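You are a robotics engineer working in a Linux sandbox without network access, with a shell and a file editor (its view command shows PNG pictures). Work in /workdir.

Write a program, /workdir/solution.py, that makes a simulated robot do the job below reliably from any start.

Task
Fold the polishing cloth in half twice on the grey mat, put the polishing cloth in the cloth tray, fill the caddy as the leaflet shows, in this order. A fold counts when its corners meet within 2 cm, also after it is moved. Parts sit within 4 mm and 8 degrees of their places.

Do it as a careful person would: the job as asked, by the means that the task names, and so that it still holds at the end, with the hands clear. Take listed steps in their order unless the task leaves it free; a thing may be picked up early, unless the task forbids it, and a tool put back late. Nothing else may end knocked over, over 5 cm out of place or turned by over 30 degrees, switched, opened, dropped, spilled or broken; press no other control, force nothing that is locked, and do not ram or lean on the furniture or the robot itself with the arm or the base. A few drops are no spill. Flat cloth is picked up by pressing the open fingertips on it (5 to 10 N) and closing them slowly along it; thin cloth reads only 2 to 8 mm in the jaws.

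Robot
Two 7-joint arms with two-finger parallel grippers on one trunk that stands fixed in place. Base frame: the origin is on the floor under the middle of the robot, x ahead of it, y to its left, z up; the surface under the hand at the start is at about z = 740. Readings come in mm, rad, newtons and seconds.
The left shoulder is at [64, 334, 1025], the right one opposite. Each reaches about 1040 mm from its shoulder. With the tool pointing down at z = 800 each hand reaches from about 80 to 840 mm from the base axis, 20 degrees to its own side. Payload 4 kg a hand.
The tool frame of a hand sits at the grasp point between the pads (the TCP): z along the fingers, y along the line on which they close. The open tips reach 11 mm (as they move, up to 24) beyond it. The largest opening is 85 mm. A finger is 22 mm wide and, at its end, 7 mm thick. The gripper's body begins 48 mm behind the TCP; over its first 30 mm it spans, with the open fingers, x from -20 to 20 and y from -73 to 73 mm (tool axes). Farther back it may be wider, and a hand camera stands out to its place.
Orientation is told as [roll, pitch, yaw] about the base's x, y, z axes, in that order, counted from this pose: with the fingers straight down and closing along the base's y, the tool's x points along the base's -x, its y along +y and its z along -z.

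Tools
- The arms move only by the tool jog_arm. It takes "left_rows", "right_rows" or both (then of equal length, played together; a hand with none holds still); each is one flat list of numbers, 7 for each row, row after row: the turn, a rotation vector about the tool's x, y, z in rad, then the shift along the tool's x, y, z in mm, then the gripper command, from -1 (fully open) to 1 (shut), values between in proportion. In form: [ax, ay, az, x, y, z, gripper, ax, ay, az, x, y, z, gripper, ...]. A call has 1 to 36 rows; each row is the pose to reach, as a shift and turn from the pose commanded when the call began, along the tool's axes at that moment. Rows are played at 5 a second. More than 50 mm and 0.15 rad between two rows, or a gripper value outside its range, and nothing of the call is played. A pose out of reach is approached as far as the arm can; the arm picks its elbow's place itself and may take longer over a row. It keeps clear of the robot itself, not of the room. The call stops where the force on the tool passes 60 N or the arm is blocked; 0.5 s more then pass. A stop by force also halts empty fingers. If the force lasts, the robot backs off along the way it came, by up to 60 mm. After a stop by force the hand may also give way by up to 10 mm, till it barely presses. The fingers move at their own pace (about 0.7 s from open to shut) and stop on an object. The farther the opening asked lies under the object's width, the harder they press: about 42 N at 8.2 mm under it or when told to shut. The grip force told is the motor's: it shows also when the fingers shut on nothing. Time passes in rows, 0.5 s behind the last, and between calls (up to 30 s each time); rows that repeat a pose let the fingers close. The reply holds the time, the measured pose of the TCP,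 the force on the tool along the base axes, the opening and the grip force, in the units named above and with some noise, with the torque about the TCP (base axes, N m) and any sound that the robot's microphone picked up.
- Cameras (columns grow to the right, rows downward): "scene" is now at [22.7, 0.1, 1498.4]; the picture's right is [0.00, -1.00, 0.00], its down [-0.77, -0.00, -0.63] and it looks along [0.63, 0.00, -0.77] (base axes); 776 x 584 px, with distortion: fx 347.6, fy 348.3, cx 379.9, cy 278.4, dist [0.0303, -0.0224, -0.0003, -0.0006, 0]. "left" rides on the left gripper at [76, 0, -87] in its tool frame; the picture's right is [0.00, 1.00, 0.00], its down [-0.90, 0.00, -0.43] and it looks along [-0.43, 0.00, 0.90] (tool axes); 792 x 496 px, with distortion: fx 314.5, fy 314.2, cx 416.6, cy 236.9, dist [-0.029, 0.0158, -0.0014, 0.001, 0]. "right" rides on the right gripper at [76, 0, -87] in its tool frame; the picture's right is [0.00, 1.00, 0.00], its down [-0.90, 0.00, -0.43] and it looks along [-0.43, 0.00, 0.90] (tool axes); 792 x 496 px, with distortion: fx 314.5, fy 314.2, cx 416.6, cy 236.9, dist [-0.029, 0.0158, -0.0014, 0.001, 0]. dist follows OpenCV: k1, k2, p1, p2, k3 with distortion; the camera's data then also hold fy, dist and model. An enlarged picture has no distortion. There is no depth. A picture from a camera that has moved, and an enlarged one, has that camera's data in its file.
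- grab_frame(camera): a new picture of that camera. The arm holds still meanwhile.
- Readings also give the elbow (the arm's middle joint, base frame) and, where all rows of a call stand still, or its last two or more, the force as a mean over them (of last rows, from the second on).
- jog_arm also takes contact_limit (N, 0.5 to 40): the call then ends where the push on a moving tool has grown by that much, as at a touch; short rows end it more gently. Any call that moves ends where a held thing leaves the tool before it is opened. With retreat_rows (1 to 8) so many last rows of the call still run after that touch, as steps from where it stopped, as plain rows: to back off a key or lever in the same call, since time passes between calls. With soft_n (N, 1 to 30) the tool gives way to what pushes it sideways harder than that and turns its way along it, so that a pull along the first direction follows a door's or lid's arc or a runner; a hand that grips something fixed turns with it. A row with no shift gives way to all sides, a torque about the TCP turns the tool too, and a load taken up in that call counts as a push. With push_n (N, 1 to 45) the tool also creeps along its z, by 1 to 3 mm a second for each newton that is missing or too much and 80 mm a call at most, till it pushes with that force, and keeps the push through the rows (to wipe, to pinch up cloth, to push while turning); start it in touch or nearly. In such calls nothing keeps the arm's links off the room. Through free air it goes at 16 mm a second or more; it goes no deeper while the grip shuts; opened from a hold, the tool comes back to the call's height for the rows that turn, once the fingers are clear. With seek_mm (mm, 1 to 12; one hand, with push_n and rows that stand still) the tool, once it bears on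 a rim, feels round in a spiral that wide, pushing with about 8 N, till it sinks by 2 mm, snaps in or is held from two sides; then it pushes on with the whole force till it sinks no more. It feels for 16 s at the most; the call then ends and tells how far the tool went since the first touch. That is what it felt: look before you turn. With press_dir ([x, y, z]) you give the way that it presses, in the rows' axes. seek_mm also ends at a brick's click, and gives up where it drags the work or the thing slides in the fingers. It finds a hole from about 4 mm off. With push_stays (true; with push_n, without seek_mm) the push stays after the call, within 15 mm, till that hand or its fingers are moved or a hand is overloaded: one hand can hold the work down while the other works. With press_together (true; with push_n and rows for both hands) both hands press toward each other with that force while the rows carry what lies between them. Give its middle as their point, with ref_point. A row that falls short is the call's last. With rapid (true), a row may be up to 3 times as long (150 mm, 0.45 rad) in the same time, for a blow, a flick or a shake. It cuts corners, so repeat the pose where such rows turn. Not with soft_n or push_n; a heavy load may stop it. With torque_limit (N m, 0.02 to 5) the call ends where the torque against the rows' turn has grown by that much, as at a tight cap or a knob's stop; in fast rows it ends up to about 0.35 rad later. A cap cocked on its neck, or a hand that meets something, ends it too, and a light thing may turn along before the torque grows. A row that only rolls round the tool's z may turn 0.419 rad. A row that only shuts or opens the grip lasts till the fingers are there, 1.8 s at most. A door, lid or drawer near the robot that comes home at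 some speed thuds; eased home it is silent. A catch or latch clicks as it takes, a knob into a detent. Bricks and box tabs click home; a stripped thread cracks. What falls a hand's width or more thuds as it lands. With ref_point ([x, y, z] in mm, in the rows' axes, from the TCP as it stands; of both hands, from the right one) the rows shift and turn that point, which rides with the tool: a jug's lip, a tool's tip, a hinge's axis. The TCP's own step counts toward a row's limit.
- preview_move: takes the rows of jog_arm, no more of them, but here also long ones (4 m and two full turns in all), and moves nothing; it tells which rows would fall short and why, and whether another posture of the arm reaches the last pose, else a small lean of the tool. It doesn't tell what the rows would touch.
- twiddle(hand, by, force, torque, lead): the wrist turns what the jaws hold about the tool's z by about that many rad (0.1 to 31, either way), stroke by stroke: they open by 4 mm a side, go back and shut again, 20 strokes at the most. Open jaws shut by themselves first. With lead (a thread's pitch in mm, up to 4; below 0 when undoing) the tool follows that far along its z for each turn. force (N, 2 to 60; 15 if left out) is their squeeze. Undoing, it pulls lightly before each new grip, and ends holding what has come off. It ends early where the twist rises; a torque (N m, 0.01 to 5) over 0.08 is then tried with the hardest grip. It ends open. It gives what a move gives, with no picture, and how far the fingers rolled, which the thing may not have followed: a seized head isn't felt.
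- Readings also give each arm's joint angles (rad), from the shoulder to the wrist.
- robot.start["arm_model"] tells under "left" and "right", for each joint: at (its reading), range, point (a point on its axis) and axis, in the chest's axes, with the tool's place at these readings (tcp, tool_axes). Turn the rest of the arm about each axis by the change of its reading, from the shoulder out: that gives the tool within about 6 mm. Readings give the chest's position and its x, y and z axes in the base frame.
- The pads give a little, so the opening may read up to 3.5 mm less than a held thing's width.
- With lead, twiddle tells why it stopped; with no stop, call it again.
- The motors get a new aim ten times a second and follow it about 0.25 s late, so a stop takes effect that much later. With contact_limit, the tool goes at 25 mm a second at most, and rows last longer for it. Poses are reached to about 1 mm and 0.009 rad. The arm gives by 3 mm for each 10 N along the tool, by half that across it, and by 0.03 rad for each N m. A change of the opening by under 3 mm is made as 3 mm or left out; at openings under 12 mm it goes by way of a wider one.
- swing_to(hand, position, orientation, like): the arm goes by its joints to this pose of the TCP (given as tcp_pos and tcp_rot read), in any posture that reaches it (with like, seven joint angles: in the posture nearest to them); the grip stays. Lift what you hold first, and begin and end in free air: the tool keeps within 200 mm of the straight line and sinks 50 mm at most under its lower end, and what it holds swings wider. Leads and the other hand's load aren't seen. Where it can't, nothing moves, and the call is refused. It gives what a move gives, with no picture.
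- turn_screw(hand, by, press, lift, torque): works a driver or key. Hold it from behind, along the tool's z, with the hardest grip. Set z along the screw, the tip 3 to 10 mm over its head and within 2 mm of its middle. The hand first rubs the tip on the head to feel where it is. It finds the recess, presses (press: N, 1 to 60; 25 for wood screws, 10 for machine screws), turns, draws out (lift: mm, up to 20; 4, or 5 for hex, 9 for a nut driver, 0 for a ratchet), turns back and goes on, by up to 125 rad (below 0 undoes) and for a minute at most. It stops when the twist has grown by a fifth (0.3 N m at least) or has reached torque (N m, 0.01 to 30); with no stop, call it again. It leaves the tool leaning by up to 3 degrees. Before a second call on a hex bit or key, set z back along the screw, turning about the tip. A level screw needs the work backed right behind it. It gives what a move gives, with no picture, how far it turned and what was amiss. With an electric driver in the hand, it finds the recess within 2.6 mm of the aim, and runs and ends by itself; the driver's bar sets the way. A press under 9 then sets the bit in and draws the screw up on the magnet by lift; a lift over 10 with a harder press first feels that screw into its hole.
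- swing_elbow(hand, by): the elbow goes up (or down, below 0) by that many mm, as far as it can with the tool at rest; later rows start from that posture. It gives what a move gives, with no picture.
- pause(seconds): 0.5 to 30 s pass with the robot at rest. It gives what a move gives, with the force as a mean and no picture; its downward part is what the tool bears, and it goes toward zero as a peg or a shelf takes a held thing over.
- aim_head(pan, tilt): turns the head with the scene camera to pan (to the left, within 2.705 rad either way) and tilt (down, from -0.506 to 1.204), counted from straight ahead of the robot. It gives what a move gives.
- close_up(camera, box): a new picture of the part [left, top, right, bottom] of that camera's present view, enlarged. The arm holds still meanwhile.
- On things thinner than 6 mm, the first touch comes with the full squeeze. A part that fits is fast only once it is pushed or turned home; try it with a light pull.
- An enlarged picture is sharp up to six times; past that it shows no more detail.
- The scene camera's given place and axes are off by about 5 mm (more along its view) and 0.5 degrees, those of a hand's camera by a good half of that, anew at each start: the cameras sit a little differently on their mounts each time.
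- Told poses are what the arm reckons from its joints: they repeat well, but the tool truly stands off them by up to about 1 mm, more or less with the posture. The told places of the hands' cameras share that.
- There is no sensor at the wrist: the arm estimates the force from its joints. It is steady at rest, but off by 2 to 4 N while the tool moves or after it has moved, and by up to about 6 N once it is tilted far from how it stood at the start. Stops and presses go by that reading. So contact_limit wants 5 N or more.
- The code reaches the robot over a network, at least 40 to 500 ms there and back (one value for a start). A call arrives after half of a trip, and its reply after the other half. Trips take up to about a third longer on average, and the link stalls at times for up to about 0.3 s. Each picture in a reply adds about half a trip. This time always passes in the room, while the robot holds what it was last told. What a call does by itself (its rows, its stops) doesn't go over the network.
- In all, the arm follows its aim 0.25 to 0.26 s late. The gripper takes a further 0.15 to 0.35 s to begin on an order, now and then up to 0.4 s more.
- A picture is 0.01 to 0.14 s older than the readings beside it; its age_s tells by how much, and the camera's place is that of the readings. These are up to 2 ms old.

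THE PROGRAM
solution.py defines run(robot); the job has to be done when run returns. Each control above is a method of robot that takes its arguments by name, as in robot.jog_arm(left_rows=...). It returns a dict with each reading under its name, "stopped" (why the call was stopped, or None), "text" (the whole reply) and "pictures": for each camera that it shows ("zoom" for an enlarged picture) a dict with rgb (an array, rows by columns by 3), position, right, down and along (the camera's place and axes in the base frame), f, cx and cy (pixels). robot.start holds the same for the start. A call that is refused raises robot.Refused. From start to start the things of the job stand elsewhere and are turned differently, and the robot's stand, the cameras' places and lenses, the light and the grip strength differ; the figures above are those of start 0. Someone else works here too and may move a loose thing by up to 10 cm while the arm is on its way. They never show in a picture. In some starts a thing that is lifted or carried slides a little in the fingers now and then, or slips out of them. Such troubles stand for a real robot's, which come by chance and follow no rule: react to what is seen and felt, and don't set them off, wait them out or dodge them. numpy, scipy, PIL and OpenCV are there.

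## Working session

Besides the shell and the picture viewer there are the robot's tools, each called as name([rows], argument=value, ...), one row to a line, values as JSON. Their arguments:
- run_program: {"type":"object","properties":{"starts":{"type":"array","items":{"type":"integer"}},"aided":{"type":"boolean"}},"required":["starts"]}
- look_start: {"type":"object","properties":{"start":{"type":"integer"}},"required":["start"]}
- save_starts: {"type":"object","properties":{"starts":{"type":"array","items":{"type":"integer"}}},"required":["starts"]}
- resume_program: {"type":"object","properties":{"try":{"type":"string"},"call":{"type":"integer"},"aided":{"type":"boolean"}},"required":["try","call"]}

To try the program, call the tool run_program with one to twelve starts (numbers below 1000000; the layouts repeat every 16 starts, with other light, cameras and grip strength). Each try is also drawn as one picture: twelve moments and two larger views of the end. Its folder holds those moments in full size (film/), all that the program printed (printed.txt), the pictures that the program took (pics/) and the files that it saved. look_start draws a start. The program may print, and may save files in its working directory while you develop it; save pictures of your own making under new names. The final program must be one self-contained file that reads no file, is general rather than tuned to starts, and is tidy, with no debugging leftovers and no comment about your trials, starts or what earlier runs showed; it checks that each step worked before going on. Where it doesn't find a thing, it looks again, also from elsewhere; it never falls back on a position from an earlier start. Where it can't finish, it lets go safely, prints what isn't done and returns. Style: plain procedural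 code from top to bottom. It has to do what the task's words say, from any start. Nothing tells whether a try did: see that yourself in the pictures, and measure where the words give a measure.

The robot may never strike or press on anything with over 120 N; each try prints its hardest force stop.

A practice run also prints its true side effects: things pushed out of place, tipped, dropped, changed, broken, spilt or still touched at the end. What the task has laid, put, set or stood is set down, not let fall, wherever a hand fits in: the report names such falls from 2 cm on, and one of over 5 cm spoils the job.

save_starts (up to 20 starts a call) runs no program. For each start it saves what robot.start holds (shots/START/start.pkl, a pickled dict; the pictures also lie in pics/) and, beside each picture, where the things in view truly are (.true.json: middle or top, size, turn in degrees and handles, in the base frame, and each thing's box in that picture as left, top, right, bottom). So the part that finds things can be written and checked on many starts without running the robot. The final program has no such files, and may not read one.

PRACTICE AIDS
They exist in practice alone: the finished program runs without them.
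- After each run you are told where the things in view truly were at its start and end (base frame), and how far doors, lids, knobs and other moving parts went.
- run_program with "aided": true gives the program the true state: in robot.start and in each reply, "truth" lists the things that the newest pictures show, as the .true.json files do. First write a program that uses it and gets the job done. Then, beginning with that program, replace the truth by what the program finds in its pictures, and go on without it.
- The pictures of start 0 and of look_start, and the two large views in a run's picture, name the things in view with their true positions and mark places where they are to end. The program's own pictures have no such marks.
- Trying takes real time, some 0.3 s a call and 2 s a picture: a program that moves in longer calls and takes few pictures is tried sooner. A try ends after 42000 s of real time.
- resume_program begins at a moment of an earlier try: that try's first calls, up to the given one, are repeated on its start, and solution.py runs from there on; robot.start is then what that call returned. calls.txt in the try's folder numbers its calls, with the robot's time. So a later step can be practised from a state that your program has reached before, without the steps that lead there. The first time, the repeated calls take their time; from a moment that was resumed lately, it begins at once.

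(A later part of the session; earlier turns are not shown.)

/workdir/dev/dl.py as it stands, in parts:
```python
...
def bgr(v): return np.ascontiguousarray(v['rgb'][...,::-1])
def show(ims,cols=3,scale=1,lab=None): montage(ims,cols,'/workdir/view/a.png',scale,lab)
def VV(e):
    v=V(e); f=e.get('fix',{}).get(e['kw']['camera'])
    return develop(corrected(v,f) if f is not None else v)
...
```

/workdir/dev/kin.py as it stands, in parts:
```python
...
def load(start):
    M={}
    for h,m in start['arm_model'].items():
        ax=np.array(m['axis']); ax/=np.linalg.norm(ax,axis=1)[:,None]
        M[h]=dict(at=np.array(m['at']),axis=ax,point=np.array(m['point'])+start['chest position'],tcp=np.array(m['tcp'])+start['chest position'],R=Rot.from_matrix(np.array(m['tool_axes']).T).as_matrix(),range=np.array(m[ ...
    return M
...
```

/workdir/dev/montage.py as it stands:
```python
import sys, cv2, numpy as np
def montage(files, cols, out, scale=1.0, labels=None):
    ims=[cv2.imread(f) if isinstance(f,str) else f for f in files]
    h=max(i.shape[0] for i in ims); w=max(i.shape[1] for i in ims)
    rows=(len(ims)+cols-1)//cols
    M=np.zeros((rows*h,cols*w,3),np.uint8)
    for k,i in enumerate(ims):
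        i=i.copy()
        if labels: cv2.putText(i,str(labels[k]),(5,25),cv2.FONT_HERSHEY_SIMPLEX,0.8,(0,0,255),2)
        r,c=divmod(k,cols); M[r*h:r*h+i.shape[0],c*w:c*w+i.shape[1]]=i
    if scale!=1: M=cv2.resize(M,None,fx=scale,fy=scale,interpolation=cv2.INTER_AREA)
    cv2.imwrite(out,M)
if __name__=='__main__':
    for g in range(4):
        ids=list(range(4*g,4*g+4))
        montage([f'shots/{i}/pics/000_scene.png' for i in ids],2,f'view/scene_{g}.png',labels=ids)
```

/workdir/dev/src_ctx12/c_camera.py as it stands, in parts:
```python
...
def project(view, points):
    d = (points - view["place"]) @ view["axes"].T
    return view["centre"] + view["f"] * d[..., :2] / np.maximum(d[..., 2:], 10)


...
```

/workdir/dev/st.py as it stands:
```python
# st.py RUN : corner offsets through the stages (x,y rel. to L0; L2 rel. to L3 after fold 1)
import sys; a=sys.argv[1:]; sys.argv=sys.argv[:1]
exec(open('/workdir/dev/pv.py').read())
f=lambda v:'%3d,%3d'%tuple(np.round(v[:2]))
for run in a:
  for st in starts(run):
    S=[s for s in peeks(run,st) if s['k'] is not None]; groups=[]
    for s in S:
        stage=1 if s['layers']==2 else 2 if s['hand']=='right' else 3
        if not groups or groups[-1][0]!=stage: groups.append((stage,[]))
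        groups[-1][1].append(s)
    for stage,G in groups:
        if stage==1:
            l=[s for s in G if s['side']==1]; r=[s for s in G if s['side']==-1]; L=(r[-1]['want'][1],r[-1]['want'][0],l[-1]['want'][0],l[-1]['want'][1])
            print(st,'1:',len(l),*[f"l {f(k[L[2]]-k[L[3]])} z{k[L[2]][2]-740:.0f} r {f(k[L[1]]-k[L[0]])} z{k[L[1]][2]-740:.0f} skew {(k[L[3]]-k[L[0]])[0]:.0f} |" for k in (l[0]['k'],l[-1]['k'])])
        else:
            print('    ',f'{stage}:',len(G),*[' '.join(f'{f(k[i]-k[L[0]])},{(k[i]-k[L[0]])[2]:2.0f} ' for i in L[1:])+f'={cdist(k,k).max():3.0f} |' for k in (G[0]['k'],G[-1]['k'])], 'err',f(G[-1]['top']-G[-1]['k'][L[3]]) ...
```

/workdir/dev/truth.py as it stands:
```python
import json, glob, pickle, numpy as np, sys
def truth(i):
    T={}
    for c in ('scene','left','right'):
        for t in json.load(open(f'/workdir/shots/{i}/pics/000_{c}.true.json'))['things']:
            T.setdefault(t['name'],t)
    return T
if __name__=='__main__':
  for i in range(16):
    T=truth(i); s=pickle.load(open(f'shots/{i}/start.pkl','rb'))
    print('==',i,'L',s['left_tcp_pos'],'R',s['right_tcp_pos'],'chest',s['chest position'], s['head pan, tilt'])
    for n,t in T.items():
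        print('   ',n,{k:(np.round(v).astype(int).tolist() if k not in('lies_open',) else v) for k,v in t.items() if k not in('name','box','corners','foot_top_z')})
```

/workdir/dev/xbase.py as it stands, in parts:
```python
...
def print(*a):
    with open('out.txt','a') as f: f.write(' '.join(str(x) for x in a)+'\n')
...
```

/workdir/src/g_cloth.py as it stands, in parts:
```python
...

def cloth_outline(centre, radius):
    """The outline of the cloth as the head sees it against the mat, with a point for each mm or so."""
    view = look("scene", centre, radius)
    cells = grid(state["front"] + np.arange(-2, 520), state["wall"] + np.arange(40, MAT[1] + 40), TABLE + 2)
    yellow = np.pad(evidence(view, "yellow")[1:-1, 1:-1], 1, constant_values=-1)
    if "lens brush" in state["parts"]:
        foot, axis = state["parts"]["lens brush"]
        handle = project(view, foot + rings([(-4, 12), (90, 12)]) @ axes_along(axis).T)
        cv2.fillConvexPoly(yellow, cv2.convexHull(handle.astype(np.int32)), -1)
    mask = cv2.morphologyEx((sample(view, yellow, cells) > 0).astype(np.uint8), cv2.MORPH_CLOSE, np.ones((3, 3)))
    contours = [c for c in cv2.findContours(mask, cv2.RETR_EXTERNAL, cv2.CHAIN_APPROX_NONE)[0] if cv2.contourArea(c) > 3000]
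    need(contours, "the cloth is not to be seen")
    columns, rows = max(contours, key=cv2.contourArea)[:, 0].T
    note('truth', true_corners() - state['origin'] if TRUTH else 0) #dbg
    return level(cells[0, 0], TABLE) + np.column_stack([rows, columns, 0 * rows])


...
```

```bash
cd /workdir && cat src/f_parts.py; cat dev/pv.py dev/ov.py dev/res.py
```

```text
# ---------------------------------------------------------------- the parts and the caddy

def is_seated(view, name):
    """Whether the view shows the part upright in its hole."""
    shape = [(shade, [(max(h, HOLE_DEPTH), r) for h, r in profile]) for shade, profile in PARTS[name]["shape"]]
    foot = hole(name)
    pixels = project(view, part_spheres(name, foot, Z)[:, :3])
    if pixels.min() < 0 or np.any(pixels >= view["rgb"].shape[1::-1]):
        return False
    margin = 32 * view["f"] / norm(foot - view["place"])
    score = matcher(view, PARTS[name]["colour"], [(shade, rings(profile)) for shade, profile in shape], pixels, margin)
    shift, quality = best_fit(lambda q: score(foot + level(q), np.eye(3)), (0, 0), (2, 2))
    note('seated', name, shift, quality) #dbg
    return quality > 0.5 and norm(shift) < 7


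def look_down(p, radius=300):
    """A view of a place from the right hand, as nearly from above as the arm manages."""
    travel("right", vec(min(p[0], 640), max(p[1], state["wall"] + 150), 1020), upright(X), state["gap"]["right"])
    return look("right", level(p, TABLE), radius)


def survey():
    """Find the caddy and the parts with the head, and from above where that fails or a part seems to have fallen."""
    for hand in HANDS:
        park(hand)
    missing = ["caddy", *PARTS]
    for spot in ("head", "caddy", (100, 200), (330, 200), (200, 480)):
        if spot == "head":
            view = look("scene", vec(state["front"] + 200, state["wall"] + 310, TABLE), 330)
        elif spot != "caddy" or "caddy" in state:
            view = look_down(state["caddy"][0] - 30 * X if spot == "caddy" else vec(state["front"], state["wall"]) + spot)
        if "caddy" in missing and (place := find_caddy(view)):
            state["caddy"] = place
            missing.remove("caddy")
        for name in [] if "caddy" in missing else list(missing):
            if is_seated(view, name):
                state["seated"].add(name)
                state["parts"].pop(name, None)
                missing.remove(name)
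            elif (place := find_part(view, name)) and (name not in state["seated"] or norm(level(place[0] - hole(name))) > 15):
                state["seated"].discard(name)
                state["parts"][name] = place
                missing.remove(name)
        if not missing:
            break
    note('survey', missing, *state.get('caddy', ()), sorted(n[:3] for n in state['seated']), *[x for p in state['parts'].values() for x in p]) #dbg
    need("caddy" not in missing, "the caddy is not to be seen")
    for name, (foot, axis) in list(state["parts"].items()):
        if name in missing:
            del state["parts"][name]
        elif axis[2] < 0.9 and name != "lens brush":
            state["parts"][name] = find_part(look_down(foot + 45 * axis, 110), name) or (foot, axis)


def grip_poses(name, foot, axis, lean, flip, depth=0.0):
    """Poses that hold the part with the tool leaning off its axis; the jaws close level."""
    if axis[2] > 0.9:
        sides = [heading(angle) for angle in np.arange(24) * np.pi / 12]
    else:
        sides = [unit(np.cross(axis, np.cross(axis, Z)))]
    point = foot + PARTS[name]["grip"] * axis
    for side in sides:
        z = np.sin(lean) * side - np.cos(lean) * axis
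        x = flip * (np.cos(lean) * side + np.sin(lean) * axis)
        yield point - depth * z, np.column_stack([x, np.cross(z, x), z])


def best_pose(poses, gap, others, near, rise):
    """The pose with most room round it and above it, and its merit."""
    def merit(p, R):
        room = min(clearance("right", p, R, gap, others), 18)
        if room > -20:
            room = min(room, clearance("right", p + rise * Z, R, gap, others), elbow_room("right", p + 170 * Z, R) + 10)
        return room + 10 * min(posture("right", p, R)[2], 0.45) - 1.5 * norm(turn_between(near, R))
    return max(((merit(p, R), p, R) for p, R in poses), key=lambda option: option[0])


def plan_grip(name, goal_axis, goal_foot):
    """The best way to take the part and bring it to its goal: merit, lean, flip, depth and the pose to take it."""
    part, (foot, axis) = PARTS[name], state["parts"][name]
    others, gap = obstacles(name), part["width"] + 20
    tall = part["shape"][-1][1][-1][0] - part["grip"] > 45
    if axis[2] > 0.9:
        leans = (0.55, 0.75) if tall else (0, 0.3, 0.55, 0.75)
    else:
        leans = (0.8, 1.0, 1.2) if goal_axis[2] > 0.9 else (np.pi / 2, 1.25, 1.9)
    plans = []
    for lean, flip in [(lean, flip) for lean in leans for flip in ((1, -1) if lean else (1,))]:
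        if axis[2] > 0.9:
            depths = (0, 12) if lean and foot[1] < state["wall"] + 40 else (0,)
        else:
            p, R = next(grip_poses(name, foot, axis, lean, flip))
            lowest = p[2] + tip_length(part["width"]) * R[2, 2] - 9 * abs(R[2, 0])
            depths = (max(TABLE + 2 - lowest, 0) / -R[2, 2],)
        for depth in depths:
            taking, p, R = best_pose(grip_poses(name, foot, axis, lean, flip, depth), gap, others, upright(X), 100)
            placing = best_pose(grip_poses(name, goal_foot, goal_axis, lean, flip, depth), gap - 6, others, R, 70)[0]
            merit = min(taking, placing) + 0.2 * max(taking, placing) - 5 * lean + flip - 6 * state["tried"].count((name, lean, flip))
            plans.append((merit, lean, flip, depth, p, R))
    return max(plans, key=lambda plan: plan[0])


def holds(name):
    return width("right") > PARTS[name]["squeeze"] + 2


def take(name, goal_axis, goal_foot):
    """Pick a part up, after a close look at it. Returns the lean, flip and depth of the grip."""
    part = PARTS[name]
    gap = part["width"] + 20
    for _ in range(4):
        merit, lean, flip, depth, p, R = plan_grip(name, goal_axis, goal_foot)
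        note('plan', name, merit, lean, flip, depth, p, R[:, 2], R[:, 0]) #dbg
        need(merit > -10, f"the {name} can't be reached")
        travel("right", p + 100 * Z, R, gap)
        old_foot, old_axis = state["parts"][name]
        old_point = old_foot + part["grip"] * old_axis
        places = (find_part(look(camera, old_foot + 55 * old_axis, 95), name) for camera in ("right", "scene"))
        place = next(filter(None, places), None)
        state["tried"] += [(name, lean, flip)] * (place is None)
        need(place is not None, f"the {name} is not where it was")
        foot, axis = state["parts"][name] = place
        point = foot + part["grip"] * axis
        if norm(point - old_point) < 14 and axis @ old_axis > 0.98:
            break
    else:
        raise Failed(f"the {name} won't stay put")
    R = spin(Z, 0 if axis[2] > 0.9 else bearing(axis) - bearing(old_axis)) @ R
    p = point - depth * R[:, 2]
    state["tried"].append((name, lean, flip))
    need(move({"right": [(p + 95 * Z, R)]}, hold=1), "the hand was stopped")
    state["aim"]["right"] = pose("right")
    need(move({"right": (p,)}, hold=1, contact_limit=9), f"the hand met something on its way to the {name}")
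    move({"right": (None, None, part["squeeze"])}, hold=5)
    note('took', name, foot, axis, width('right'), state['now']['right_finger_force']) #dbg
    need(holds(name), f"the jaws missed the {name}")
    state["tried"].pop()
    p, R = pose("right")
    state["held"] = name, R.T @ (foot - p) + Y * (R[:, 1] @ (p - point)), unit(R.T @ axis * vec(1, 0, 1))
    state["load"] = part_spheres(*state["held"])
    del state["parts"][name]
    need(move({"right": (p + 22 * Z,)}, step=15), f"the {name} slipped")
    return lean, flip, depth


def check_grip(views):
    """See whether the held part has slid in the jaws."""
    name, foot, axis = state["held"]
    p, R = pose("right")
    grip, across = PARTS[name]["grip"], np.cross(Y, axis)
    scores = []
    for view in views:
        pixels = project(view, part_spheres(name, p + R @ foot, R @ axis)[:, :3])
        pixels = np.clip(pixels, 0, np.array(view["rgb"].shape[1::-1]) - 1)
        area = 0.4 * PARTS[name]["width"] * grip * (view["f"] / norm(p - view["place"])) ** 2
        scores.append(part_matcher(view, name, pixels, 0.9 * view["f"] / norm(p - view["place"]), floor=area))

    def shifted(q):
        turned = spin(Y, q[2]) @ axis
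        return foot + grip * (axis - turned) + q[0] * across + q[1] * axis, turned

    def likely(q):
        new_foot, new_axis = shifted(q)
        return sum(score(p + R @ new_foot, R @ new_axis) for score in scores) - 0.02 * np.sum(np.log1p((q / vec(2, 4, 0.05)) ** 2))

    q, quality = max((best_fit(likely, np.zeros(3), size * vec(1, 1, 0.02)) for size in (4, -8)), key=lambda fit: fit[1])
    note('grip', name, q[:2], np.degrees(q[2]), quality, likely(np.zeros(3))) #dbg
    if quality > max(likely(np.zeros(3)) + 0.28, 0.5):
        state["held"] = name, *shifted(q)
        state["load"] = part_spheres(*state["held"])


def holding_pose(R, goal_foot):
    """The pose near R that has the held part upright with its foot at the goal."""
    _, foot, axis = state["held"]
    tipped = np.cross(R @ axis, Z)
    R = spin(tipped, np.arcsin(norm(tipped))) @ R
    return goal_foot - R @ foot, R


def let_go():
    """Open the jaws and draw the hand up."""
    name, state["held"] = state["held"][0], None
    move({"right": (None, None, min(width("right") + 15, OPEN))}, hold=3)
    p, R = state["aim"]["right"]
    rise = next(z for z in (100, 85, 70, 55, 0) if z == 0 or posture("right", p + z * Z, R)[2] > 0.05)
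    need(move({"right": (p + rise * Z,)}, step=20, hold=1), f"the hand was stopped as it left the {name}")


def bring_over_hole(name, grip):
    """Carry the held part over its hole, and make sure that the caddy is still there. Returns the tool's rotation."""
    def unmoved(place):
        return norm(place[0] - state["caddy"][0]) + 80 * abs(wrap(place[1] - state["caddy"][1])) < 4

    sure = False
    for _ in range(4):
        poses = grip_poses(name, hole(name), Z, *grip)
        R = best_pose(poses, PARTS[name]["width"] + 14, obstacles(), state["aim"]["right"][1], 70)[2]
        travel("right", *holding_pose(R, hole(name) + (HOLE_DEPTH + 20) * Z), state["gap"]["right"], name)
        views = [look(camera, hole(name) + 50 * Z, reach) for camera, reach in (("scene", 170), ("right", 110))]
        check_grip(views)
        fits = (fit_caddy(view, *state["caddy"]) for view in views)
        if sure or any(quality > 0.22 and unmoved(place) for place, quality in fits):
            return R
        park("right", name)
        place = find_caddy(look("scene", state["caddy"][0], 260))
        need(place is not None, "the caddy is not to be seen")
        sure, state["caddy"] = unmoved(place), place
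    raise Failed("the caddy won't stay put")


def insert(name, grip):
    """Feel for the hole with light touches, the likeliest places first, and push the held part home."""
    home, R = holding_pose(bring_over_hole(name, grip), hole(name))
    steps = np.arange(-8, 8.1, 0.2)
    spots = grid(steps, steps, 0).reshape(-1, 3)
    odds = (4 + np.sum(spots ** 2, axis=1) / 2.5 + (spots @ R[:, 1]) ** 2 / 2) ** -2.0
    rim = home[2] + HOLE_DEPTH
    hover = rim + 8
    for _ in range(45):
        spot = spots[odds.argmax()]
        need(move({"right": (level(home + spot, hover), R)}, step=6, hold=1) and holds(name), f"the {name} slipped")
        state["aim"]["right"] = pose("right")
        move({"right": [(level(home + spot, hover), R), (home + spot - 7 * Z,)]}, step=2, contact_limit=6)
        p = pose("right")[0]
        note('down', name, spot, p - home, width('right')) #dbg
        if home[2] + 3 < p[2] < rim - 5:
            move({"right": (None,)}, hold=5, push_n=14, press_dir=[float(v) for v in -R[2]])
        if pose("right")[0][2] < rim - 14:
            let_go()
            state["seated"].add(name)
            return
        hover = max(p[2], rim - 2) + 4
        for tried, share in ((level(p - home), 0.9), (spot, 0.3)):
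            odds *= 1 - share * np.exp(-(np.linalg.norm(spots - tried, axis=1) / 1.1) ** 4)
    raise Failed(f"the {name} won't go into its hole")


def free_spots(name, allowed):
    """Places on the mat where the part could be set down with room round it, the nearest first."""
    others = obstacles(name)
    here = state["parts"][name][0] if name in state["parts"] else pose("right")[0]
    spots = grid(state["front"] + np.arange(45, 460, 20), state["wall"] + np.arange(55, 640, 20), TABLE).reshape(-1, 3)
    spots = [p for p in spots if on_mat(p, 40) and allowed(p)]
    room = [distance(np.array([[*p + z * Z, PARTS[name]["width"] / 2] for z in (14, 60)]), others) for p in spots]
    costs = [norm(level(p - here)) + 6 * max(60 - r, 0) + max(norm(level(p - SHOULDER["right"])) - 620, 0) * 3
             + 3 * max(state["wall"] + 110 - p[1], 0) for p, r in zip(spots, room)]
    return [spots[k] for k in np.argsort(costs) if room[k] > 15]


def set_down(name, p, R):
    """Lower the held thing onto the mat at this pose and leave it."""
    travel("right", p + 22 * Z, R, state["gap"]["right"], name)
    move({"right": (p - 12 * Z,)}, step=5, contact_limit=5)
    need(pose("right")[0][2] < p[2] + 17, f"the {name} met something as it was lowered")
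    move({"right": (pose("right")[0],)})
    let_go()


def best_goal(name, goals):
    """The merit of moving the part to the first of these places (foot, axis) that the hand can manage well, and that place."""
    return max(((min(plan_grip(name, axis, foot)[0], 8), (foot, axis)) for foot, axis in goals), key=lambda option: option[0], default=(-99, None))


def shift_part(name, foot, axis):
    """Move a part to another place on the mat."""
    lean, flip, depth = take(name, axis, foot)
    poses = grip_poses(name, foot, axis, lean, flip, depth)
    set_down(name, *best_pose(poses, PARTS[name]["width"] + 14, obstacles(), state["aim"]["right"][1], 70)[1:])
    state["parts"][name] = foot, axis


def fill_hole(name):
    """Put a part into its hole. One that lies badly for that is first turned in the open."""
    need(name in state["parts"], f"the {name} is not to be seen")
    merit = plan_grip(name, Z, hole(name))[0]
    if state["parts"][name][1][2] < 0.9 and merit < 8:
        others = obstacles(name)
        spots = free_spots(name, lambda p: p[1] > state["wall"] + 300 and p[0] > state["front"] + 110 and p[1] < state["tray"][1] - 230)
        goals = [lying(name, *p[:2], np.pi * 0.85) for p in spots]
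        better, goal = best_goal(name, [goal for goal in goals if distance(part_spheres(name, *goal), others) > 60][:4])
        if better > merit:
            shift_part(name, *goal)
    insert(name, take(name, Z, hole(name)))


def shift_caddy(shifts):
    """Carry the empty caddy by the first of these shifts whose way is clear. Returns whether there was one."""
    (middle, angle), others = state["caddy"], obstacles("caddy")
    for shift in shifts:
        way = np.vstack([caddy_spheres(middle + k * shift, angle) for k in (0.5, 1)])
        if distance(way, others) > 4 and way[:, 1].min() > state["wall"] + 25:
            break
    else:
        return False
    poses = [tips_at(middle + along * heading(angle) - 20 * Z, pointed(upright(end * heading(angle)), heading(angle), lean), CADDY[1])[:2]
             for along in (-10, 15, -35, 40, -60) for end in (1, -1) for lean in (0, 0.3, -0.3)]
    gap = CADDY[1] + 20

    def merit(p, R):
        return min(best_pose([(p + way, R)], gap, others, upright(X), 100)[0] for way in (0, shift)) - norm(level(p - middle)) / 30

    p, R = max(poses, key=lambda at: merit(*at))
    note('caddy grip', shift, merit(p, R)) #dbg
    if merit(p, R) < 4:
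        return False
    travel("right", p + 110 * Z, R, gap)
    place = find_caddy(look("right", middle, 130))
    if place is None or norm(place[0] - middle) > 4:
        return True
    need(move({"right": (p,)}, hold=1, contact_limit=9), "the hand met something on its way to the caddy")
    move({"right": (None, None, CADDY[1] - 8)}, hold=5)
    need(width("right") > CADDY[1] - 5, "the jaws missed the caddy")
    carried = move({"right": [(p + 4 * Z,), (p + shift + 4 * Z,), (p + shift,)]}, step=8, hold=1, contact_limit=15)
    move({"right": (level(pose("right")[0], p[2]),)}, step=4)
    shift = level(pose("right")[0] - p)
    state["caddy"], state["caddy shift"] = (middle + shift, place[1]), state["caddy shift"] + shift
    move({"right": (None, None, gap)}, hold=3)
    need(move({"right": (pose("right")[0] + 90 * Z,)}, step=20) and carried, "the caddy met something on its way")
    return True
# pv.py RUN ST:N,ST:N.. | all  [filter expr] : peek pictures with truth (dots) and estimates (crosses)
exec(open('/workdir/dev/dl.py').read())
import pickle
def peeks(run,st):
    out=[]; L={e['n']:e for e in load(run,st) if 'pic' in e}
    try: f=open(f'/workdir/runs/{run}_start{st}/peeks.pkl','rb')
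    except FileNotFoundError: return []
    while True:
        try: s=pickle.load(f)
        except EOFError: break
        P=[L[n] for n in sorted(L) if n<=s['n'] and L[n]['kw'].get('camera')==s['hand']][-2:]
        s.update(st=st,run=run,pics=[(g['pic'],g['fix'][s['hand']]) for g in P]); out.append(s)
    return out
def views_of(s): return [develop(corrected(view_of(dict(p,rgb=cv2.imdecode(p['rgb'],1))),f)) for p,f in s['pics']]
def draw(s,v,r=45):
    im=bgr(v).copy(); px=lambda p: tuple(int(x) for x in project(v,p))
    for i,k in enumerate(s['k']): cv2.circle(im,px(k),4,(0,0,255) if i==s['want'][0] else (255,0,0) if i==s['want'][1] else (0,160,0),-1)
    cv2.drawMarker(im,px(s['top']),(0,0,255),1,18,2); cv2.drawMarker(im,px(s['low']),(255,0,0),1,18,2)
    return im[:,100:692]
if __name__=='__main__' and len(sys.argv)>2:
    run=sys.argv[1]; S=[]
    if sys.argv[2]=='all': S=[s for st in starts(run) for s in peeks(run,st) if eval(sys.argv[3])]
    else:
        for a in sys.argv[2].split(','):
            st,n=a.split(':'); S+=[s for s in peeks(run,int(st)) if s['n']==int(n.rstrip('lr')) and (n[-1].isdigit() or s['hand'][0]==n[-1])]
    show([draw(s,v) for s in S for v in views_of(s)],cols=4,scale=0.62,lab=[f"{s['st']}:{s['n']}{s['hand'][0]}" for s in S for _ in (0,1)])
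# ov.py RUN[,RUN] ST[,ST] REGEX cols w [max] : marked pictures
exec(open('/workdir/dev/dl.py').read())
ims=[];lab=[]; W=int(sys.argv[5])
for run in sys.argv[1].split(','):
  for st in (starts(run) if sys.argv[2]=='all' else map(int,sys.argv[2].split(','))):
    P=pics(run,st,sys.argv[3])
    if len(sys.argv)>6: P=eval('P['+sys.argv[6]+']')
    for e in P:
        v=VV(e); im=bgr(v).copy()
        for T in [t for t in e['r'].get('truth',[]) if t['name']=='polishing cloth']:
            for i,k in enumerate(np.array(T['own_corners'])):
                p=project(v,k).astype(int); cv2.circle(im,tuple(map(int,p)),5,(0,0,255),1); cv2.putText(im,str(i),(int(p[0])+6,int(p[1])+18),0,.7,(0,0,255),2)
        h,w=im.shape[:2]; c=min(w//2,int(h*.62)); im=im[:,w//2-c:w//2+c]
        ims.append(cv2.resize(im,(W,int(W/1.24)),interpolation=cv2.INTER_AREA)); lab.append(f"{run} {st} #{e['n']} {e['kw']['camera'][0]}")
show(ims,int(sys.argv[4]),1,lab)


def restore(robot, run, st, n):
    d = f'/workdir/runs/{run}_start{st}/'; L = []
    with open(d + 'log.pkl', 'rb') as f:
        while len(L) < n: L.append(pickle.load(f))
    S = pickle.load(open('/workdir/shots/5/start.pkl', 'rb')); now = robot.start
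    if 'left_tcp_pos' not in now: now = [e['r'] for e in L if 'left_tcp_pos' in e['r']][-1]
    for e in L:
        for t in e['r'].get('truth') or []: TRUTH.setdefault('_', 0); TRUTH[t['name']] = t
    if 'state' in L[-1]: state.update(pickle.loads(L[-1]['state']))
    else:
        txt = open(d + 'out.txt').read(); F, W = map(float, re.search(r'calib .* (\S+) (\S+)\n', txt).groups())
        state.update(front=F, wall=W, origin=vec(*eval(re.search(r'origin (\S+)', txt).group(1))), parts={}, seated=set(), tried=[], held=None, pinching={},
                     fix=[e['fix'] for e in L if 'fix' in e][-1], tray=vec(*eval(re.search(r'calib (\S+)', txt).group(1))[0]), arms=S['arm_model']); state['tray turn'] = 0.
    state.update(robot=robot, now=S, cameras={})
    for hand in HANDS:
        view, (p, R) = view_of(S['pictures'][hand]), pose(hand)
        state['cameras'][hand] = dict(view, place=R.T @ (view['place'] - p), axes=view['axes'] @ R)
    state['cameras']['scene'] = view_of(robot.grab_frame(camera='scene')['pictures']['scene'])
    state['now'] = now; state['aim'] = {h: pose(h) for h in HANDS}; state['gap'] = {}
    for h in HANDS: state['gap'][h] = (1 - [e['kw'][h + '_rows'][-1] for e in L if h + '_rows' in e['kw']][-1]) * OPEN / 2
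def K(tag):
    look('scene', level(true_corners().mean(0), 745) + 30 * X, 60 + np.ptp(true_corners()[:, 1]) / 2.6); k = true_corners()
    note('K', tag, k - state['origin'], round(TRUTH['polishing cloth']['top_z'] - 740), *[round(state['now'][h + '_wrist_force'][2], 1) for h in HANDS]); return k
```

```bash
cd /workdir && python3 dev/st.py 028 039 2>&1 | cut -c1-200
```

```text
1344 1: 3 l -18,-22 z5 r  19,-15 z10 skew -11 | l   0, -4 z7 r  12, -6 z11 skew -8 |
     2: 2  10,  0,10   11,  3, 7   16, -1,13 = 21 |   4, -4, 6    6,  3, 7    6, -1,12 = 13 | err   0,  0 mem   3, -2
     3: 4   5,  3, 5    6, 17, 5    8, 19, 9 = 22 |   4,  2, 6    5, 14, 5    4,  8,12 = 16 | err   1,  0 mem   0,  1
1345 1: 2 l  -8,-22 z8 r  17, -8 z10 skew -2 | l  -1,-12 z7 r  10, -5 z11 skew 2 |
     2: 1   6, -7, 7   -2,  3, 3    5,  1,13 = 14 |   6, -7, 7   -2,  3, 3    5,  1,13 = 14 | err  -4, -1 mem   2, -1
     3: 2   7, -3, 7    4,  1, 6   10,  9,14 = 19 |   4, -6, 6   -2, -2, 4   -1,  4,15 = 16 | err   1,  2 mem  -2,  0
1346 1: 2 l  14,-15 z3 r -14, -2 z1 skew 11 | l  -4,-16 z1 r   4,-13 z2 skew 11 |
     2: 2   3,-12, 1   -5, 16,10   -1,  7,12 = 30 |   3,-12, 1   -6, 15, 9   -2,  5,12 = 30 | err  -3, -1 mem  -3, -1
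     3: 2   0, -5, 2  -14, 28, 8  -18, 27,11 = 38 |   0, -5, 2   -2, 21, 9    2,  4, 9 = 27 | err  -1, -2 mem   0, -6
1347 1: 6 l -19,-19 z6 r  11, -6 z6 skew -6 | l  -1, -6 z3 r   6,  0 z12 skew 21 |
     2: 1   1,  2, 8    4, -2,10  119,116,11 =167 |   1,  2, 8    4, -2,10  119,116,11 =167 | err -115,-120 mem   0, -3
     3: 3   3,  0, 8    6, -6,11  117,132,14 =177 |  -2,  4, 8   -2,  1,11  118,136,13 =181 | err -121,-137 mem  -2, -1
1348 1: 2 l  -3,-19 z9 r  17,-13 z11 skew 9 | l  -3,-17 z7 r  11,-11 z11 skew 14 |
     2: 3  11, -9,10   -8,  6, 3   -3, 15,17 = 29 |  11,-10,10   -9,  6, 2   -4,  7,15 = 27 | err   2, -8 mem   1, -2
     3: 4  12,  1,10  -15, 29, 0   -9, 31,14 = 40 |  10, -2, 9  -11, 20, 0   -3, 10,13 = 32 | err  -1, -1 mem  -2, -1
1349 1: 7 l -31, 12 z2 r  11, 17 z11 skew 18 | l   6,-15 z6 r   1,-10 z8 skew 28 |
     2: 2  -4, -1, 1  -10, 15,17    7, -6,16 = 27 |  -4,  1, 0  -12, 17,16    2, -6,15 = 27 | err   2, -1 mem   2, -7
     3: 2  -2, -1, 1  -12, 11,17    5,  4,14 = 24 |  -2, -1, 1  -13, 11,16    0,  3,14 = 23 | err   0, -1 mem  -3, -2
1352 1: 2 l -15,-22 z13 r  22,-12 z11 skew 6 | l  -3, -7 z10 r   9,  1 z12 skew 8 |
     2: 2   3, -1, 6   -2,  8, 6   -1, 12,10 = 16 |   3, -1, 6   -2,  3, 6   -1,  5,12 = 13 | err  -2,  2 mem   0,  1
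     3: 4   4,  2, 5   -3, 30, 4    4, 35, 8 = 36 |   3,  2, 6   -3, 16, 3   -1, 10, 9 = 17 | err  -1, -1 mem  -1, -1
1354 1: 2 l  -5,-23 z9 r  17,-10 z11 skew 9 | l  -5,-18 z9 r  14, -9 z12 skew 11 |
     2: 1   7, -5, 8   -2,  5, 4  128,113,13 =171 |   7, -5, 8   -2,  5, 4  128,113,13 =171 | err -130,-109 mem   0,  1
     3: 2   8, -3, 7    9, -1, 8  126,137,15 =187 |   4,  1, 7    2,  4, 7  126,139,15 =188 | err -125,-136 mem  -1,  0
1355 1: 3 l  -8,-13 z1 r   8, -4 z11 skew -13 | l  -4,-12 z2 r  13, -6 z11 skew -12 |
     2: 2   6, -5, 7    6,  2, 7   12,  2,16 = 20 |   6, -5, 7    5,  1, 7    7, -4,16 = 18 | err   1,  1 mem   6, -5
     3: 2   7, -3, 7    9, -4,10   15, -5,17 = 23 |   1, -3, 5   -4, -2, 7   -4,  0,16 = 16 | err   1,  0 mem  -1, -2
1357 1: 3 l -12,-42 z1 r  -9,-12 z16 skew 9 | l   0,-10 z3 r   0, -7 z7 skew 8 |
     2: 2  -3,  0, 5    8, 10,12    4, 12,13 = 18 |  -3, -4, 4    8,  4,11    4,  5,13 = 15 | err  -1,  1 mem   1,  1
     3: 6  -2,  2, 6   12, 24,11    7, 26,11 = 29 |  -2,  2, 6   12, 23,10    7, 25,11 = 28 | err  -1, -1 mem  -2,  0
1358 1: 2 l  18,-10 z3 r   5, -8 z11 skew 10 | l  -1,-11 z3 r   4, -9 z12 skew 13 |
     2: 3   2, -7, 8    4, 22,12   -4, 15,22 = 29 |   2, -7, 6   -4, 10,12   -2,  1,14 = 19 | err   0,  0 mem   0,  0
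     3: 3   0, -4, 9   -5, 11,14  -11, 21,12 = 27 |   6, -8, 5    2, -3,12    0, -1,14 = 14 | err   0, -2 mem   0, -3
1359 1: 4 l -13,-17 z11 r  18, -4 z11 skew 2 | l  -1, -3 z7 r   7, -1 z11 skew 6 |
     2: 2   1,  3, 7    4,  4, 8  108,118,13 =160 |   1,  2, 7    3,  4, 8  108,119,12 =161 | err -109,-120 mem   3, -3
     3: 2   4,  1, 7    7, -1, 7  110,118, 6 =161 |   4,  2, 7    6,  0, 8  112,120, 6 =164 | err -108,-122 mem  -1,  0
1360 1: 2 l  -1, -8 z6 r  13,  2 z6 skew -19 | l   1, -3 z5 r   5,  5 z4 skew -16 |
     2: 2   0,  7, 7   11,-17, 0   12,-11,15 = 27 |  -1,  7, 7   10,-17, 0    5,-11,17 = 27 | err  -2,  6 mem   1, -6
     3: 3   2,  4, 6   21,-11, 5   18,  5,13 = 24 |   2,  4, 8   19,-12, 4    3, -1,18 = 24 | err   1,  4 mem  -1,  0
1362 1: 2 l -16,-12 z8 r   7, -2 z6 skew -7 | l   4,  2 z10 r  -1,  7 z9 skew -5 |
     2: 3  -3, 14, 6   15,-25, 0    8,-15,11 = 43 |  -3, 14, 6   14,-24, 0   -4, -5,13 = 42 | err  -1, -1 mem  -1, -3
     3: 4   0, 13, 8   18, -4, 9    0, 22,15 = 32 |  -1,  9, 7   16,-21, 1   -1, -7,15 = 35 | err   1,  1 mem  -3, -2
1363 1: 8 l  -8,  7 z2 r  10,-19 z3 skew -5 | l   5, -3 z3 r  25, 20 z10 skew -22 |
     2: 1  27, 17, 2    7, -8, 6    6,-12,17 = 39 |  27, 17, 2    7, -8, 6    6,-12,17 = 39 | err   1,  2 mem   1, -5
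     3: 5  30, 19, 2   19, -3,16   19,  0,25 = 36 |  17, 14, 2   -9, -8, 5   -4, -4,14 = 34 | err   2,  1 mem   0,  1
1364 1: 3 l  26,  7 z5 r -22,  9 z10 skew -11 | l   7,  8 z9 r -21,  9 z9 skew -31 |
     2: 3 -32, 18,-3  -18,  9, 1    3, 38,-3 = 40 | -30, 19,-4  -20,  6,-1  -10, 47, 1 = 48 | err -10,-30 mem -18, 15
     3: 2 -29, 19,-7  -20, 10, 1   -8, 59,-1 = 60 | -29, 19,-1  -24,  5, 3  -12, 52, 2 = 53 | err -11,-29 mem -29, 21
1365 1: 4 l  33, -3 z3 r -34, 13 z1 skew -25 | l  18,-10 z4 r -17,  3 z1 skew -40 |
     2: 1 -16,  4,-5    0, 15,12  -15, 19, 7 = 26 | -16,  4,-5    0, 15,12  -15, 19, 7 = 26 | err  -2,  0 mem -16, 20
     3: 3 -14,  2,-6    7, 21,10  -17, 32, 4 = 36 | -14,  5,-3  -10,  1,11  -18,  6,12 = 22 | err   1,  1 mem -14,  3
1366 1: 11 l  31, 25 z2 r  -2,  8 z1 skew -26 | l   7, -4 z20 r   5, -1 z23 skew -9 |
     2: 2  -2, -1, 3    9, -3, 2   -2,  3, 3 = 13 |  -2, -1, 2    9, -3, 2    0,  0, 3 = 11 | err  -3,  0 mem  -1,  2
     3: 2  -3, -2, 5    9, -4, 4   -5, 17, 3 = 25 |  -3, -2, 3    7,-10, 1    0, -6, 3 = 13 | err  -3,  3 mem  -3,  1
1367 1: 11 l  14,308 z1 r   4,308 z1 skew -4 | l   1, -8 z6 r -16,  0 z1 skew -52 |
     2: 4 -19,  5, 0  -12,  3, 9   -3,-11, 8 = 24 | -20,  4, 0  -25,  2, 2  -18,  0, 9 = 25 | err  -1, -3 mem -13,  4
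     3: 2 -18,  3, 0  -15,  4, 9  -23, 24, 9 = 34 | -18,  4, 0  -17, -2, 3  -21,  0, 8 = 22 | err  -1, -1 mem -20,  2
1369 1: 16 l  20, 19 z1 r -27,-13 z6 skew -57 | l   3,-35 z1 r -19,-12 z7 skew -54 |
1370 1: 5 l  17, -8 z6 r  -7, -1 z1 skew -9 | l   1,-10 z6 r  22,  1 z3 skew 1 |
     2: 4  22,  1, 2    9, -6, 8   19, -9,12 = 24 |  18,  1, 2    3, -7, 9    1, -8,14 = 23 | err   1,  2 mem   4,  1
     3: 4  21,  3, 2   10, -4,13   -6, 24,23 = 40 |  -1, -6, 2    9,-12, 6    3,-11,10 = 16 | err   0,  3 mem  -1,  0
1372 1: 5 l -11,314 z1 r -27,309 z4 skew -3 | l  -3, -2 z14 r   0, -6 z5 skew -27 |
     2: 3  -3, -2, 3   17, 14, 5   21, 45, 9 = 53 |  -7, -3, 0    5,  9, 5   12, 37, 7 = 45 | err  -9,-32 mem   5,  4
     3: 3  -4,  0, 3    8, 12, 6   14, 44, 6 = 48 |  -5, -1, 0    2,  0, 3   -1, 20, 7 = 22 | err  -8,-29 mem  -6, -7
1373 1: 6 l   1,  2 z1 r  31, 15 z1 skew 61 | l   2,  2 z15 r  -5,  6 z11 skew 15 |
     2: 3  -6,  2, 3  -20, -8, 0   20,-20,13 = 44 |  -5,  2, 4  -24,  1, 0   15,-13,14 = 44 | err -18,  9 mem  -1,  1
     3: 2  -2, -1, 3  -22, -5, 0   11, -7,12 = 35 |  -4, -1, 2  -31, -3, 0  -22, -4, 8 = 31 | err   0, -2 mem -23, -5
1375 1: 2 l -10,-12 z1 r   1,  6 z4 skew -13 | l   3,  0 z3 r  -2, 11 z8 skew -12 |
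     2: 3  -5, 10, 6    3,-15, 8   -6, -7,10 = 26 |  -5, 10, 6    3,-15, 8    0, -8,10 = 26 | err   1,  1 mem  -1,  0
     3: 2   3, 22, 7   17, -2, 7   14,  4,10 = 28 |   0, 20, 4    9, -5, 7   -1, -1, 9 = 27 | err   1,  0 mem  -1,  0
```

```bash
cd /workdir
cat dev/ctx.sh dev/dl.py; for s in 1364 1365 1367 1370; do echo == $s; awk '/^#/{n=$1} /FAILED/{print n, $0; exit} /^(W|taut|edge|tip|origin)/{print n, substr($0,1,120)}' runs/039_start$s/out.txt; done
```

```text
#!/bin/bash
# ctx.sh RUN START REGEX BEFORE [max]
grep -E -m${5:-1} -B$4 "$3" /workdir/runs/$(printf %03d $1)_start$2/out.txt | grep -vE '^(truth|go|part|seated|caddy|tray)' | sed -E 's/<whole_cloth[^ ]*//; s/<attempt[^ ]*//; s/\.[0-9]([],])/\1/g; s/ \[([0-9]+) [0-9]+\]/ t\1/' | cut -c1-${6:-250}
import sys,importlib; sys.path.insert(0,'/workdir'); sys.path.insert(0,'/workdir/dev')
import glob
exec(''.join(open(f).read() for f in sorted(glob.glob('/workdir/src/[a-y]_*.py'))),globals())
from logs import load,starts,pic,tr
from montage import montage
from truth import truth
def note(*a): print(*[np.round(x,2) if isinstance(x,(float,np.ndarray)) else x for x in a])
def V(e): return view_of(pic(e))
def bgr(v): return np.ascontiguousarray(v['rgb'][...,::-1])
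def show(ims,cols=3,scale=1,lab=None): montage(ims,cols,'/workdir/view/a.png',scale,lab)
def VV(e):
    v=V(e); f=e.get('fix',{}).get(e['kw']['camera'])
    return develop(corrected(v,f) if f is not None else v)
def pics(run,st,rx):
    import re
    return [e for e in load(run,st) if 'pic' in e and re.search(rx,e['who']+' '+e['kw']['camera'])]
def over(v,name,foot,axis,im=None,col=(255,0,255)):
    im=bgr(v).copy() if im is None else im
    for sh,pr in PARTS[name]['shape']:
        cv2.polylines(im,[cv2.convexHull((project(v,foot+rings(pr)@axes_along(axis).T)*16).astype(np.int32))],True,col,1,cv2.LINE_AA,4)
    return im
def world(st):
    T=truth(st%16); m=vec(*T['grey mat']['top']); state.update(front=m[0]-345,wall=m[1]-458,seated=set(),tried=[],parts={})
    state['leaflet']=vec(m[0]+120,m[1]+35,740),vec(m[0]+120,m[1]-365,740); state['cameras']={'scene':{'place':vec(23,0,1498)}}
    return T
== 1364
#43 origin [503,-125,740] 447.89
#48 W 1 1.70
#52 W 1 3.10
#54 taut 83.36 203.79 [-1.7, -0.1, -0.5] [1.0, 3.0, 1.4]
#57 edge [50,148,0] [-9,-61,0] [29,28,49]
#60 tip right [-9,-64,0] [0.91,0.41,0] 28.45
#63 W 1 1.90
#65 taut 272.59 375.19 [-1.9, -2.4, 1.6] [0.7, 4.5, 1.8]
#69 edge [46,34,0] [257,-203,0] [2,29,1]
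#71 tip left [46,34,0] [0.99,-0.13,0] 2.10
#74 W 1 0.00
#78 W 1 0.00
#82 W 1 1.70
#84 FAILED fold_cloth the cloth slipped
== 1365
#47 origin [455,-25,740] 400.07
#52 W 1 1.50
#56 W 1 3.30
#58 FAILED fold_cloth the cloth slipped
== 1367
#61 origin [395,-24,740] 299.69
#66 W 1 3.20
#70 W 1 5.60
#72 FAILED fold_cloth the cloth slipped
== 1370
#33 origin [405,-24,740] 350.29
#38 W 1 2.50
#42 W 1 8.40
#44 taut 100.37 139.64 [1.3, 0.0, 1.7] [-1.2, 0.4, 0.8]
#47 edge [63,101,0] [2,-68,0] [8,6,68]
#50 tip right [2,-68,0] [0.94,0.34,0] 6.36
#53 W 1 2.50
#55 taut 245.68 363.81 [0.0, -2.6, 0.9] [-2.0, 3.0, 1.0]
#59 edge [39,63,0] [65,-17,0] [11,26,115]
#61 tip left [33,57,0] [0.98,-0.21,0] 10.45
#64 W 1 0.00
#68 W 1 0.00
#72 W 1 0.00
#73 FAILED fold_cloth the fingers can't get hold of the cloth
```

```bash
cd /workdir && for s in 1364 1365 1367 1370; do echo == $s; dev/ctx.sh 39 $s 'FAILED' 9 1 230; done
```

```text
== 1364
W 1 0.00
#79 t159 jog_a pinch<spread<fold_cloth |l [582,-92,780] F[-1,2,2] w24.0 e[336,74,1213] j0.89 
#80 t160 jog_a sweep<pinch<spread |l [560,-89,785] F[-1,2,2] w49.9 e[318,73,1236] j0.97 
#81 t162 jog_a sweep<pinch<spread |l [561,-89,762] F[-1,5,7] w49.9 e[323,69,1224] j1.01 
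F 7.20
#82 t164 jog_a sweep<pinch<spread |l [585,-94,765] F[-3,4,8] w1.7 e[336,69,1206] j0.94 
W 1 1.70
#83 t168 jog_a carry<carry_abreast<hang_taut |l [481,13,1124] F[-2,4,1] w1.7 e[163,304,1432] j0.91 |r [480,-263,1124] F[1,0,1] w1.9 e[154,-342,1435] j0.54 
#84 t172 jog_a carry<carry_abreast<hang_taut |l [481,49,1124] F[-3,2,1] w0.0 e[155,314,1434] j0.87 |r [481,-299,1125] F[0,1,0] w1.9 e[163,-350,1432] j0.48 stopped in row 17 (left hand): the held thing left the tool; the commanded 
FAILED fold_cloth the cloth slipped
== 1365
W 1 1.50
#53 t130 jog_a carry<take_near_side<spread |r [547,-13,773] F[1,0,0] w1.5 e[361,-176,1276] j1.11 
#54 t134 jog_a sweep<pinch<take_near_side |l [584,76,785] F[0,0,0] w50.4 e[356,185,1287] j1.14 
#55 t136 jog_a sweep<pinch<take_near_side |l [586,74,764] F[1,0,8] w51.6 e[362,181,1277] j1.19 
F 7.70
#56 t138 jog_a sweep<pinch<take_near_side |l [603,60,768] F[-4,4,11] w3.3 e[370,173,1262] j1.11 
W 1 3.30
#57 t142 jog_a carry<carry_abreast<hang_taut |l [434,35,1124] F[-2,-2,0] w2.7 e[115,320,1442] j0.89 |r [434,-83,1124] F[-1,-1,-1] w1.2 e[102,-320,1443] j0.84 
#58 t148 jog_a carry<carry_abreast<hang_taut |l [433,95,1125] F[-1,-1,3] w2.7 e[100,329,1444] j0.84 |r [433,-144,1125] F[-1,1,-2] w0.3 e[96,-327,1444] j0.74 
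FAILED fold_cloth the cloth slipped
== 1367
W 1 3.20
#67 t151 jog_a carry<take_near_side<spread |r [444,-11,774] F[0,1,-1] w3.2 e[318,-184,1324] j0.80 
#68 t154 jog_a sweep<pinch<take_near_side |l [496,69,787] F[1,0,2] w50.4 e[298,161,1328] j0.89 
#69 t156 jog_a sweep<pinch<take_near_side |l [496,69,764] F[0,0,7] w50.8 e[308,157,1317] j0.87 
F 6.70
#70 t158 jog_a sweep<pinch<take_near_side |l [513,53,768] F[-2,4,9] w5.6 e[315,148,1306] j0.97 
W 1 5.60
#71 t162 jog_a carry<carry_abreast<hang_taut |l [373,35,1125] F[1,0,2] w4.8 e[62,335,1446] j0.74 |r [374,-84,1125] F[0,1,0] w3.2 e[47,-341,1445] j0.70 
#72 t165 jog_a carry<carry_abreast<hang_taut |l [373,50,1126] F[1,0,2] w0.0 e[56,338,1446] j0.73 |r [373,-98,1125] F[-1,2,-1] w3.2 e[43,-342,1445] j0.70 stopped in row 7 (left hand): the held thing left the tool; the commanded pos
FAILED fold_cloth the cloth slipped
== 1370
#68 t143 jog_a sweep<pinch<spread |l [470,25,765] F[-5,1,10] w0.0 e[283,123,1316] j0.87 
W 1 0.00
#69 t144 jog_a pinch<spread<fold_cloth |l [471,25,782] F[-1,0,0] w23.9 e[278,131,1325] j0.88 
#70 t145 jog_a sweep<pinch<spread |l [450,30,786] F[0,-1,3] w49.9 e[262,133,1337] j0.80 
#71 t147 jog_a sweep<pinch<spread |l [450,31,762] F[-1,1,7] w50.5 e[274,125,1324] j0.79 
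F 7.10
#72 t150 jog_a sweep<pinch<spread |l [473,25,765] F[-5,2,10] w0.0 e[284,125,1316] j0.87 
W 1 0.00
#73 t151 jog_a pinch<spread<fold_cloth |l [474,26,781] F[-1,0,0] w23.9 e[275,129,1326] j0.87 
FAILED fold_cloth the fingers can't get hold of the cloth
```

```bash
cd /workdir && cat > /tmp/a.py <<'E'
exec(open('/workdir/dev/dl.py').read())
ims=[];lab=[]
for st,ns in ((1364,(69,71)),(1370,(59,61)),(1365,(49,)),(1367,(63,))):
    L=load('039',st)
    P=[e for e in L if 'pic' in e and 'cloth_outline' in e['who'] and e['n']<=max(ns)+1][-len(ns):]
    for e in P:
        v=VV(e); im=bgr(v).copy()
        for T in [t for t in e['r'].get('truth',[]) if t['name']=='polishing cloth']:
            for i,k in enumerate(np.array(T['own_corners'])):
                p=project(v,k).astype(int); cv2.circle(im,tuple(map(int,p)),5,(0,0,255),1); cv2.putText(im,str(i),(int(p[0])+6,int(p[1])+18),0,.7,(0,0,255),2)
            print(st,e['n'],np.round(np.array(T['own_corners'])).tolist())
        ims.append(im); lab.append(f"{st} #{e['n']}")
show(ims,3,0.7,lab)
E
python3 /tmp/a.py
```

```text
1364 57 [[558.0, 25.0, 741.0], [496.0, -189.0, 743.0], [762.0, -230.0, 801.0], [758.0, 7.0, 780.0]]
1364 69 [[551.0, -90.0, 742.0], [694.0, -310.0, 810.0], [675.0, -85.0, 741.0], [684.0, 81.0, 791.0]]
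1370 47 [[469.0, 80.0, 741.0], [406.0, -91.0, 745.0], [634.0, -69.0, 745.0], [662.0, 99.0, 777.0]]
1370 59 [[438.0, 36.0, 741.0], [595.0, -194.0, 811.0], [449.0, -17.0, 745.0], [594.0, 206.0, 800.0]]
1365 49 [[704.0, 17.0, 750.0], [672.0, -60.0, 741.0], [512.0, -16.0, 741.0], [623.0, 120.0, 741.0]]
1367 63 [[611.0, 1.0, 743.0], [557.0, -70.0, 742.0], [436.0, 12.0, 741.0], [528.0, 118.0, 741.0]]
```

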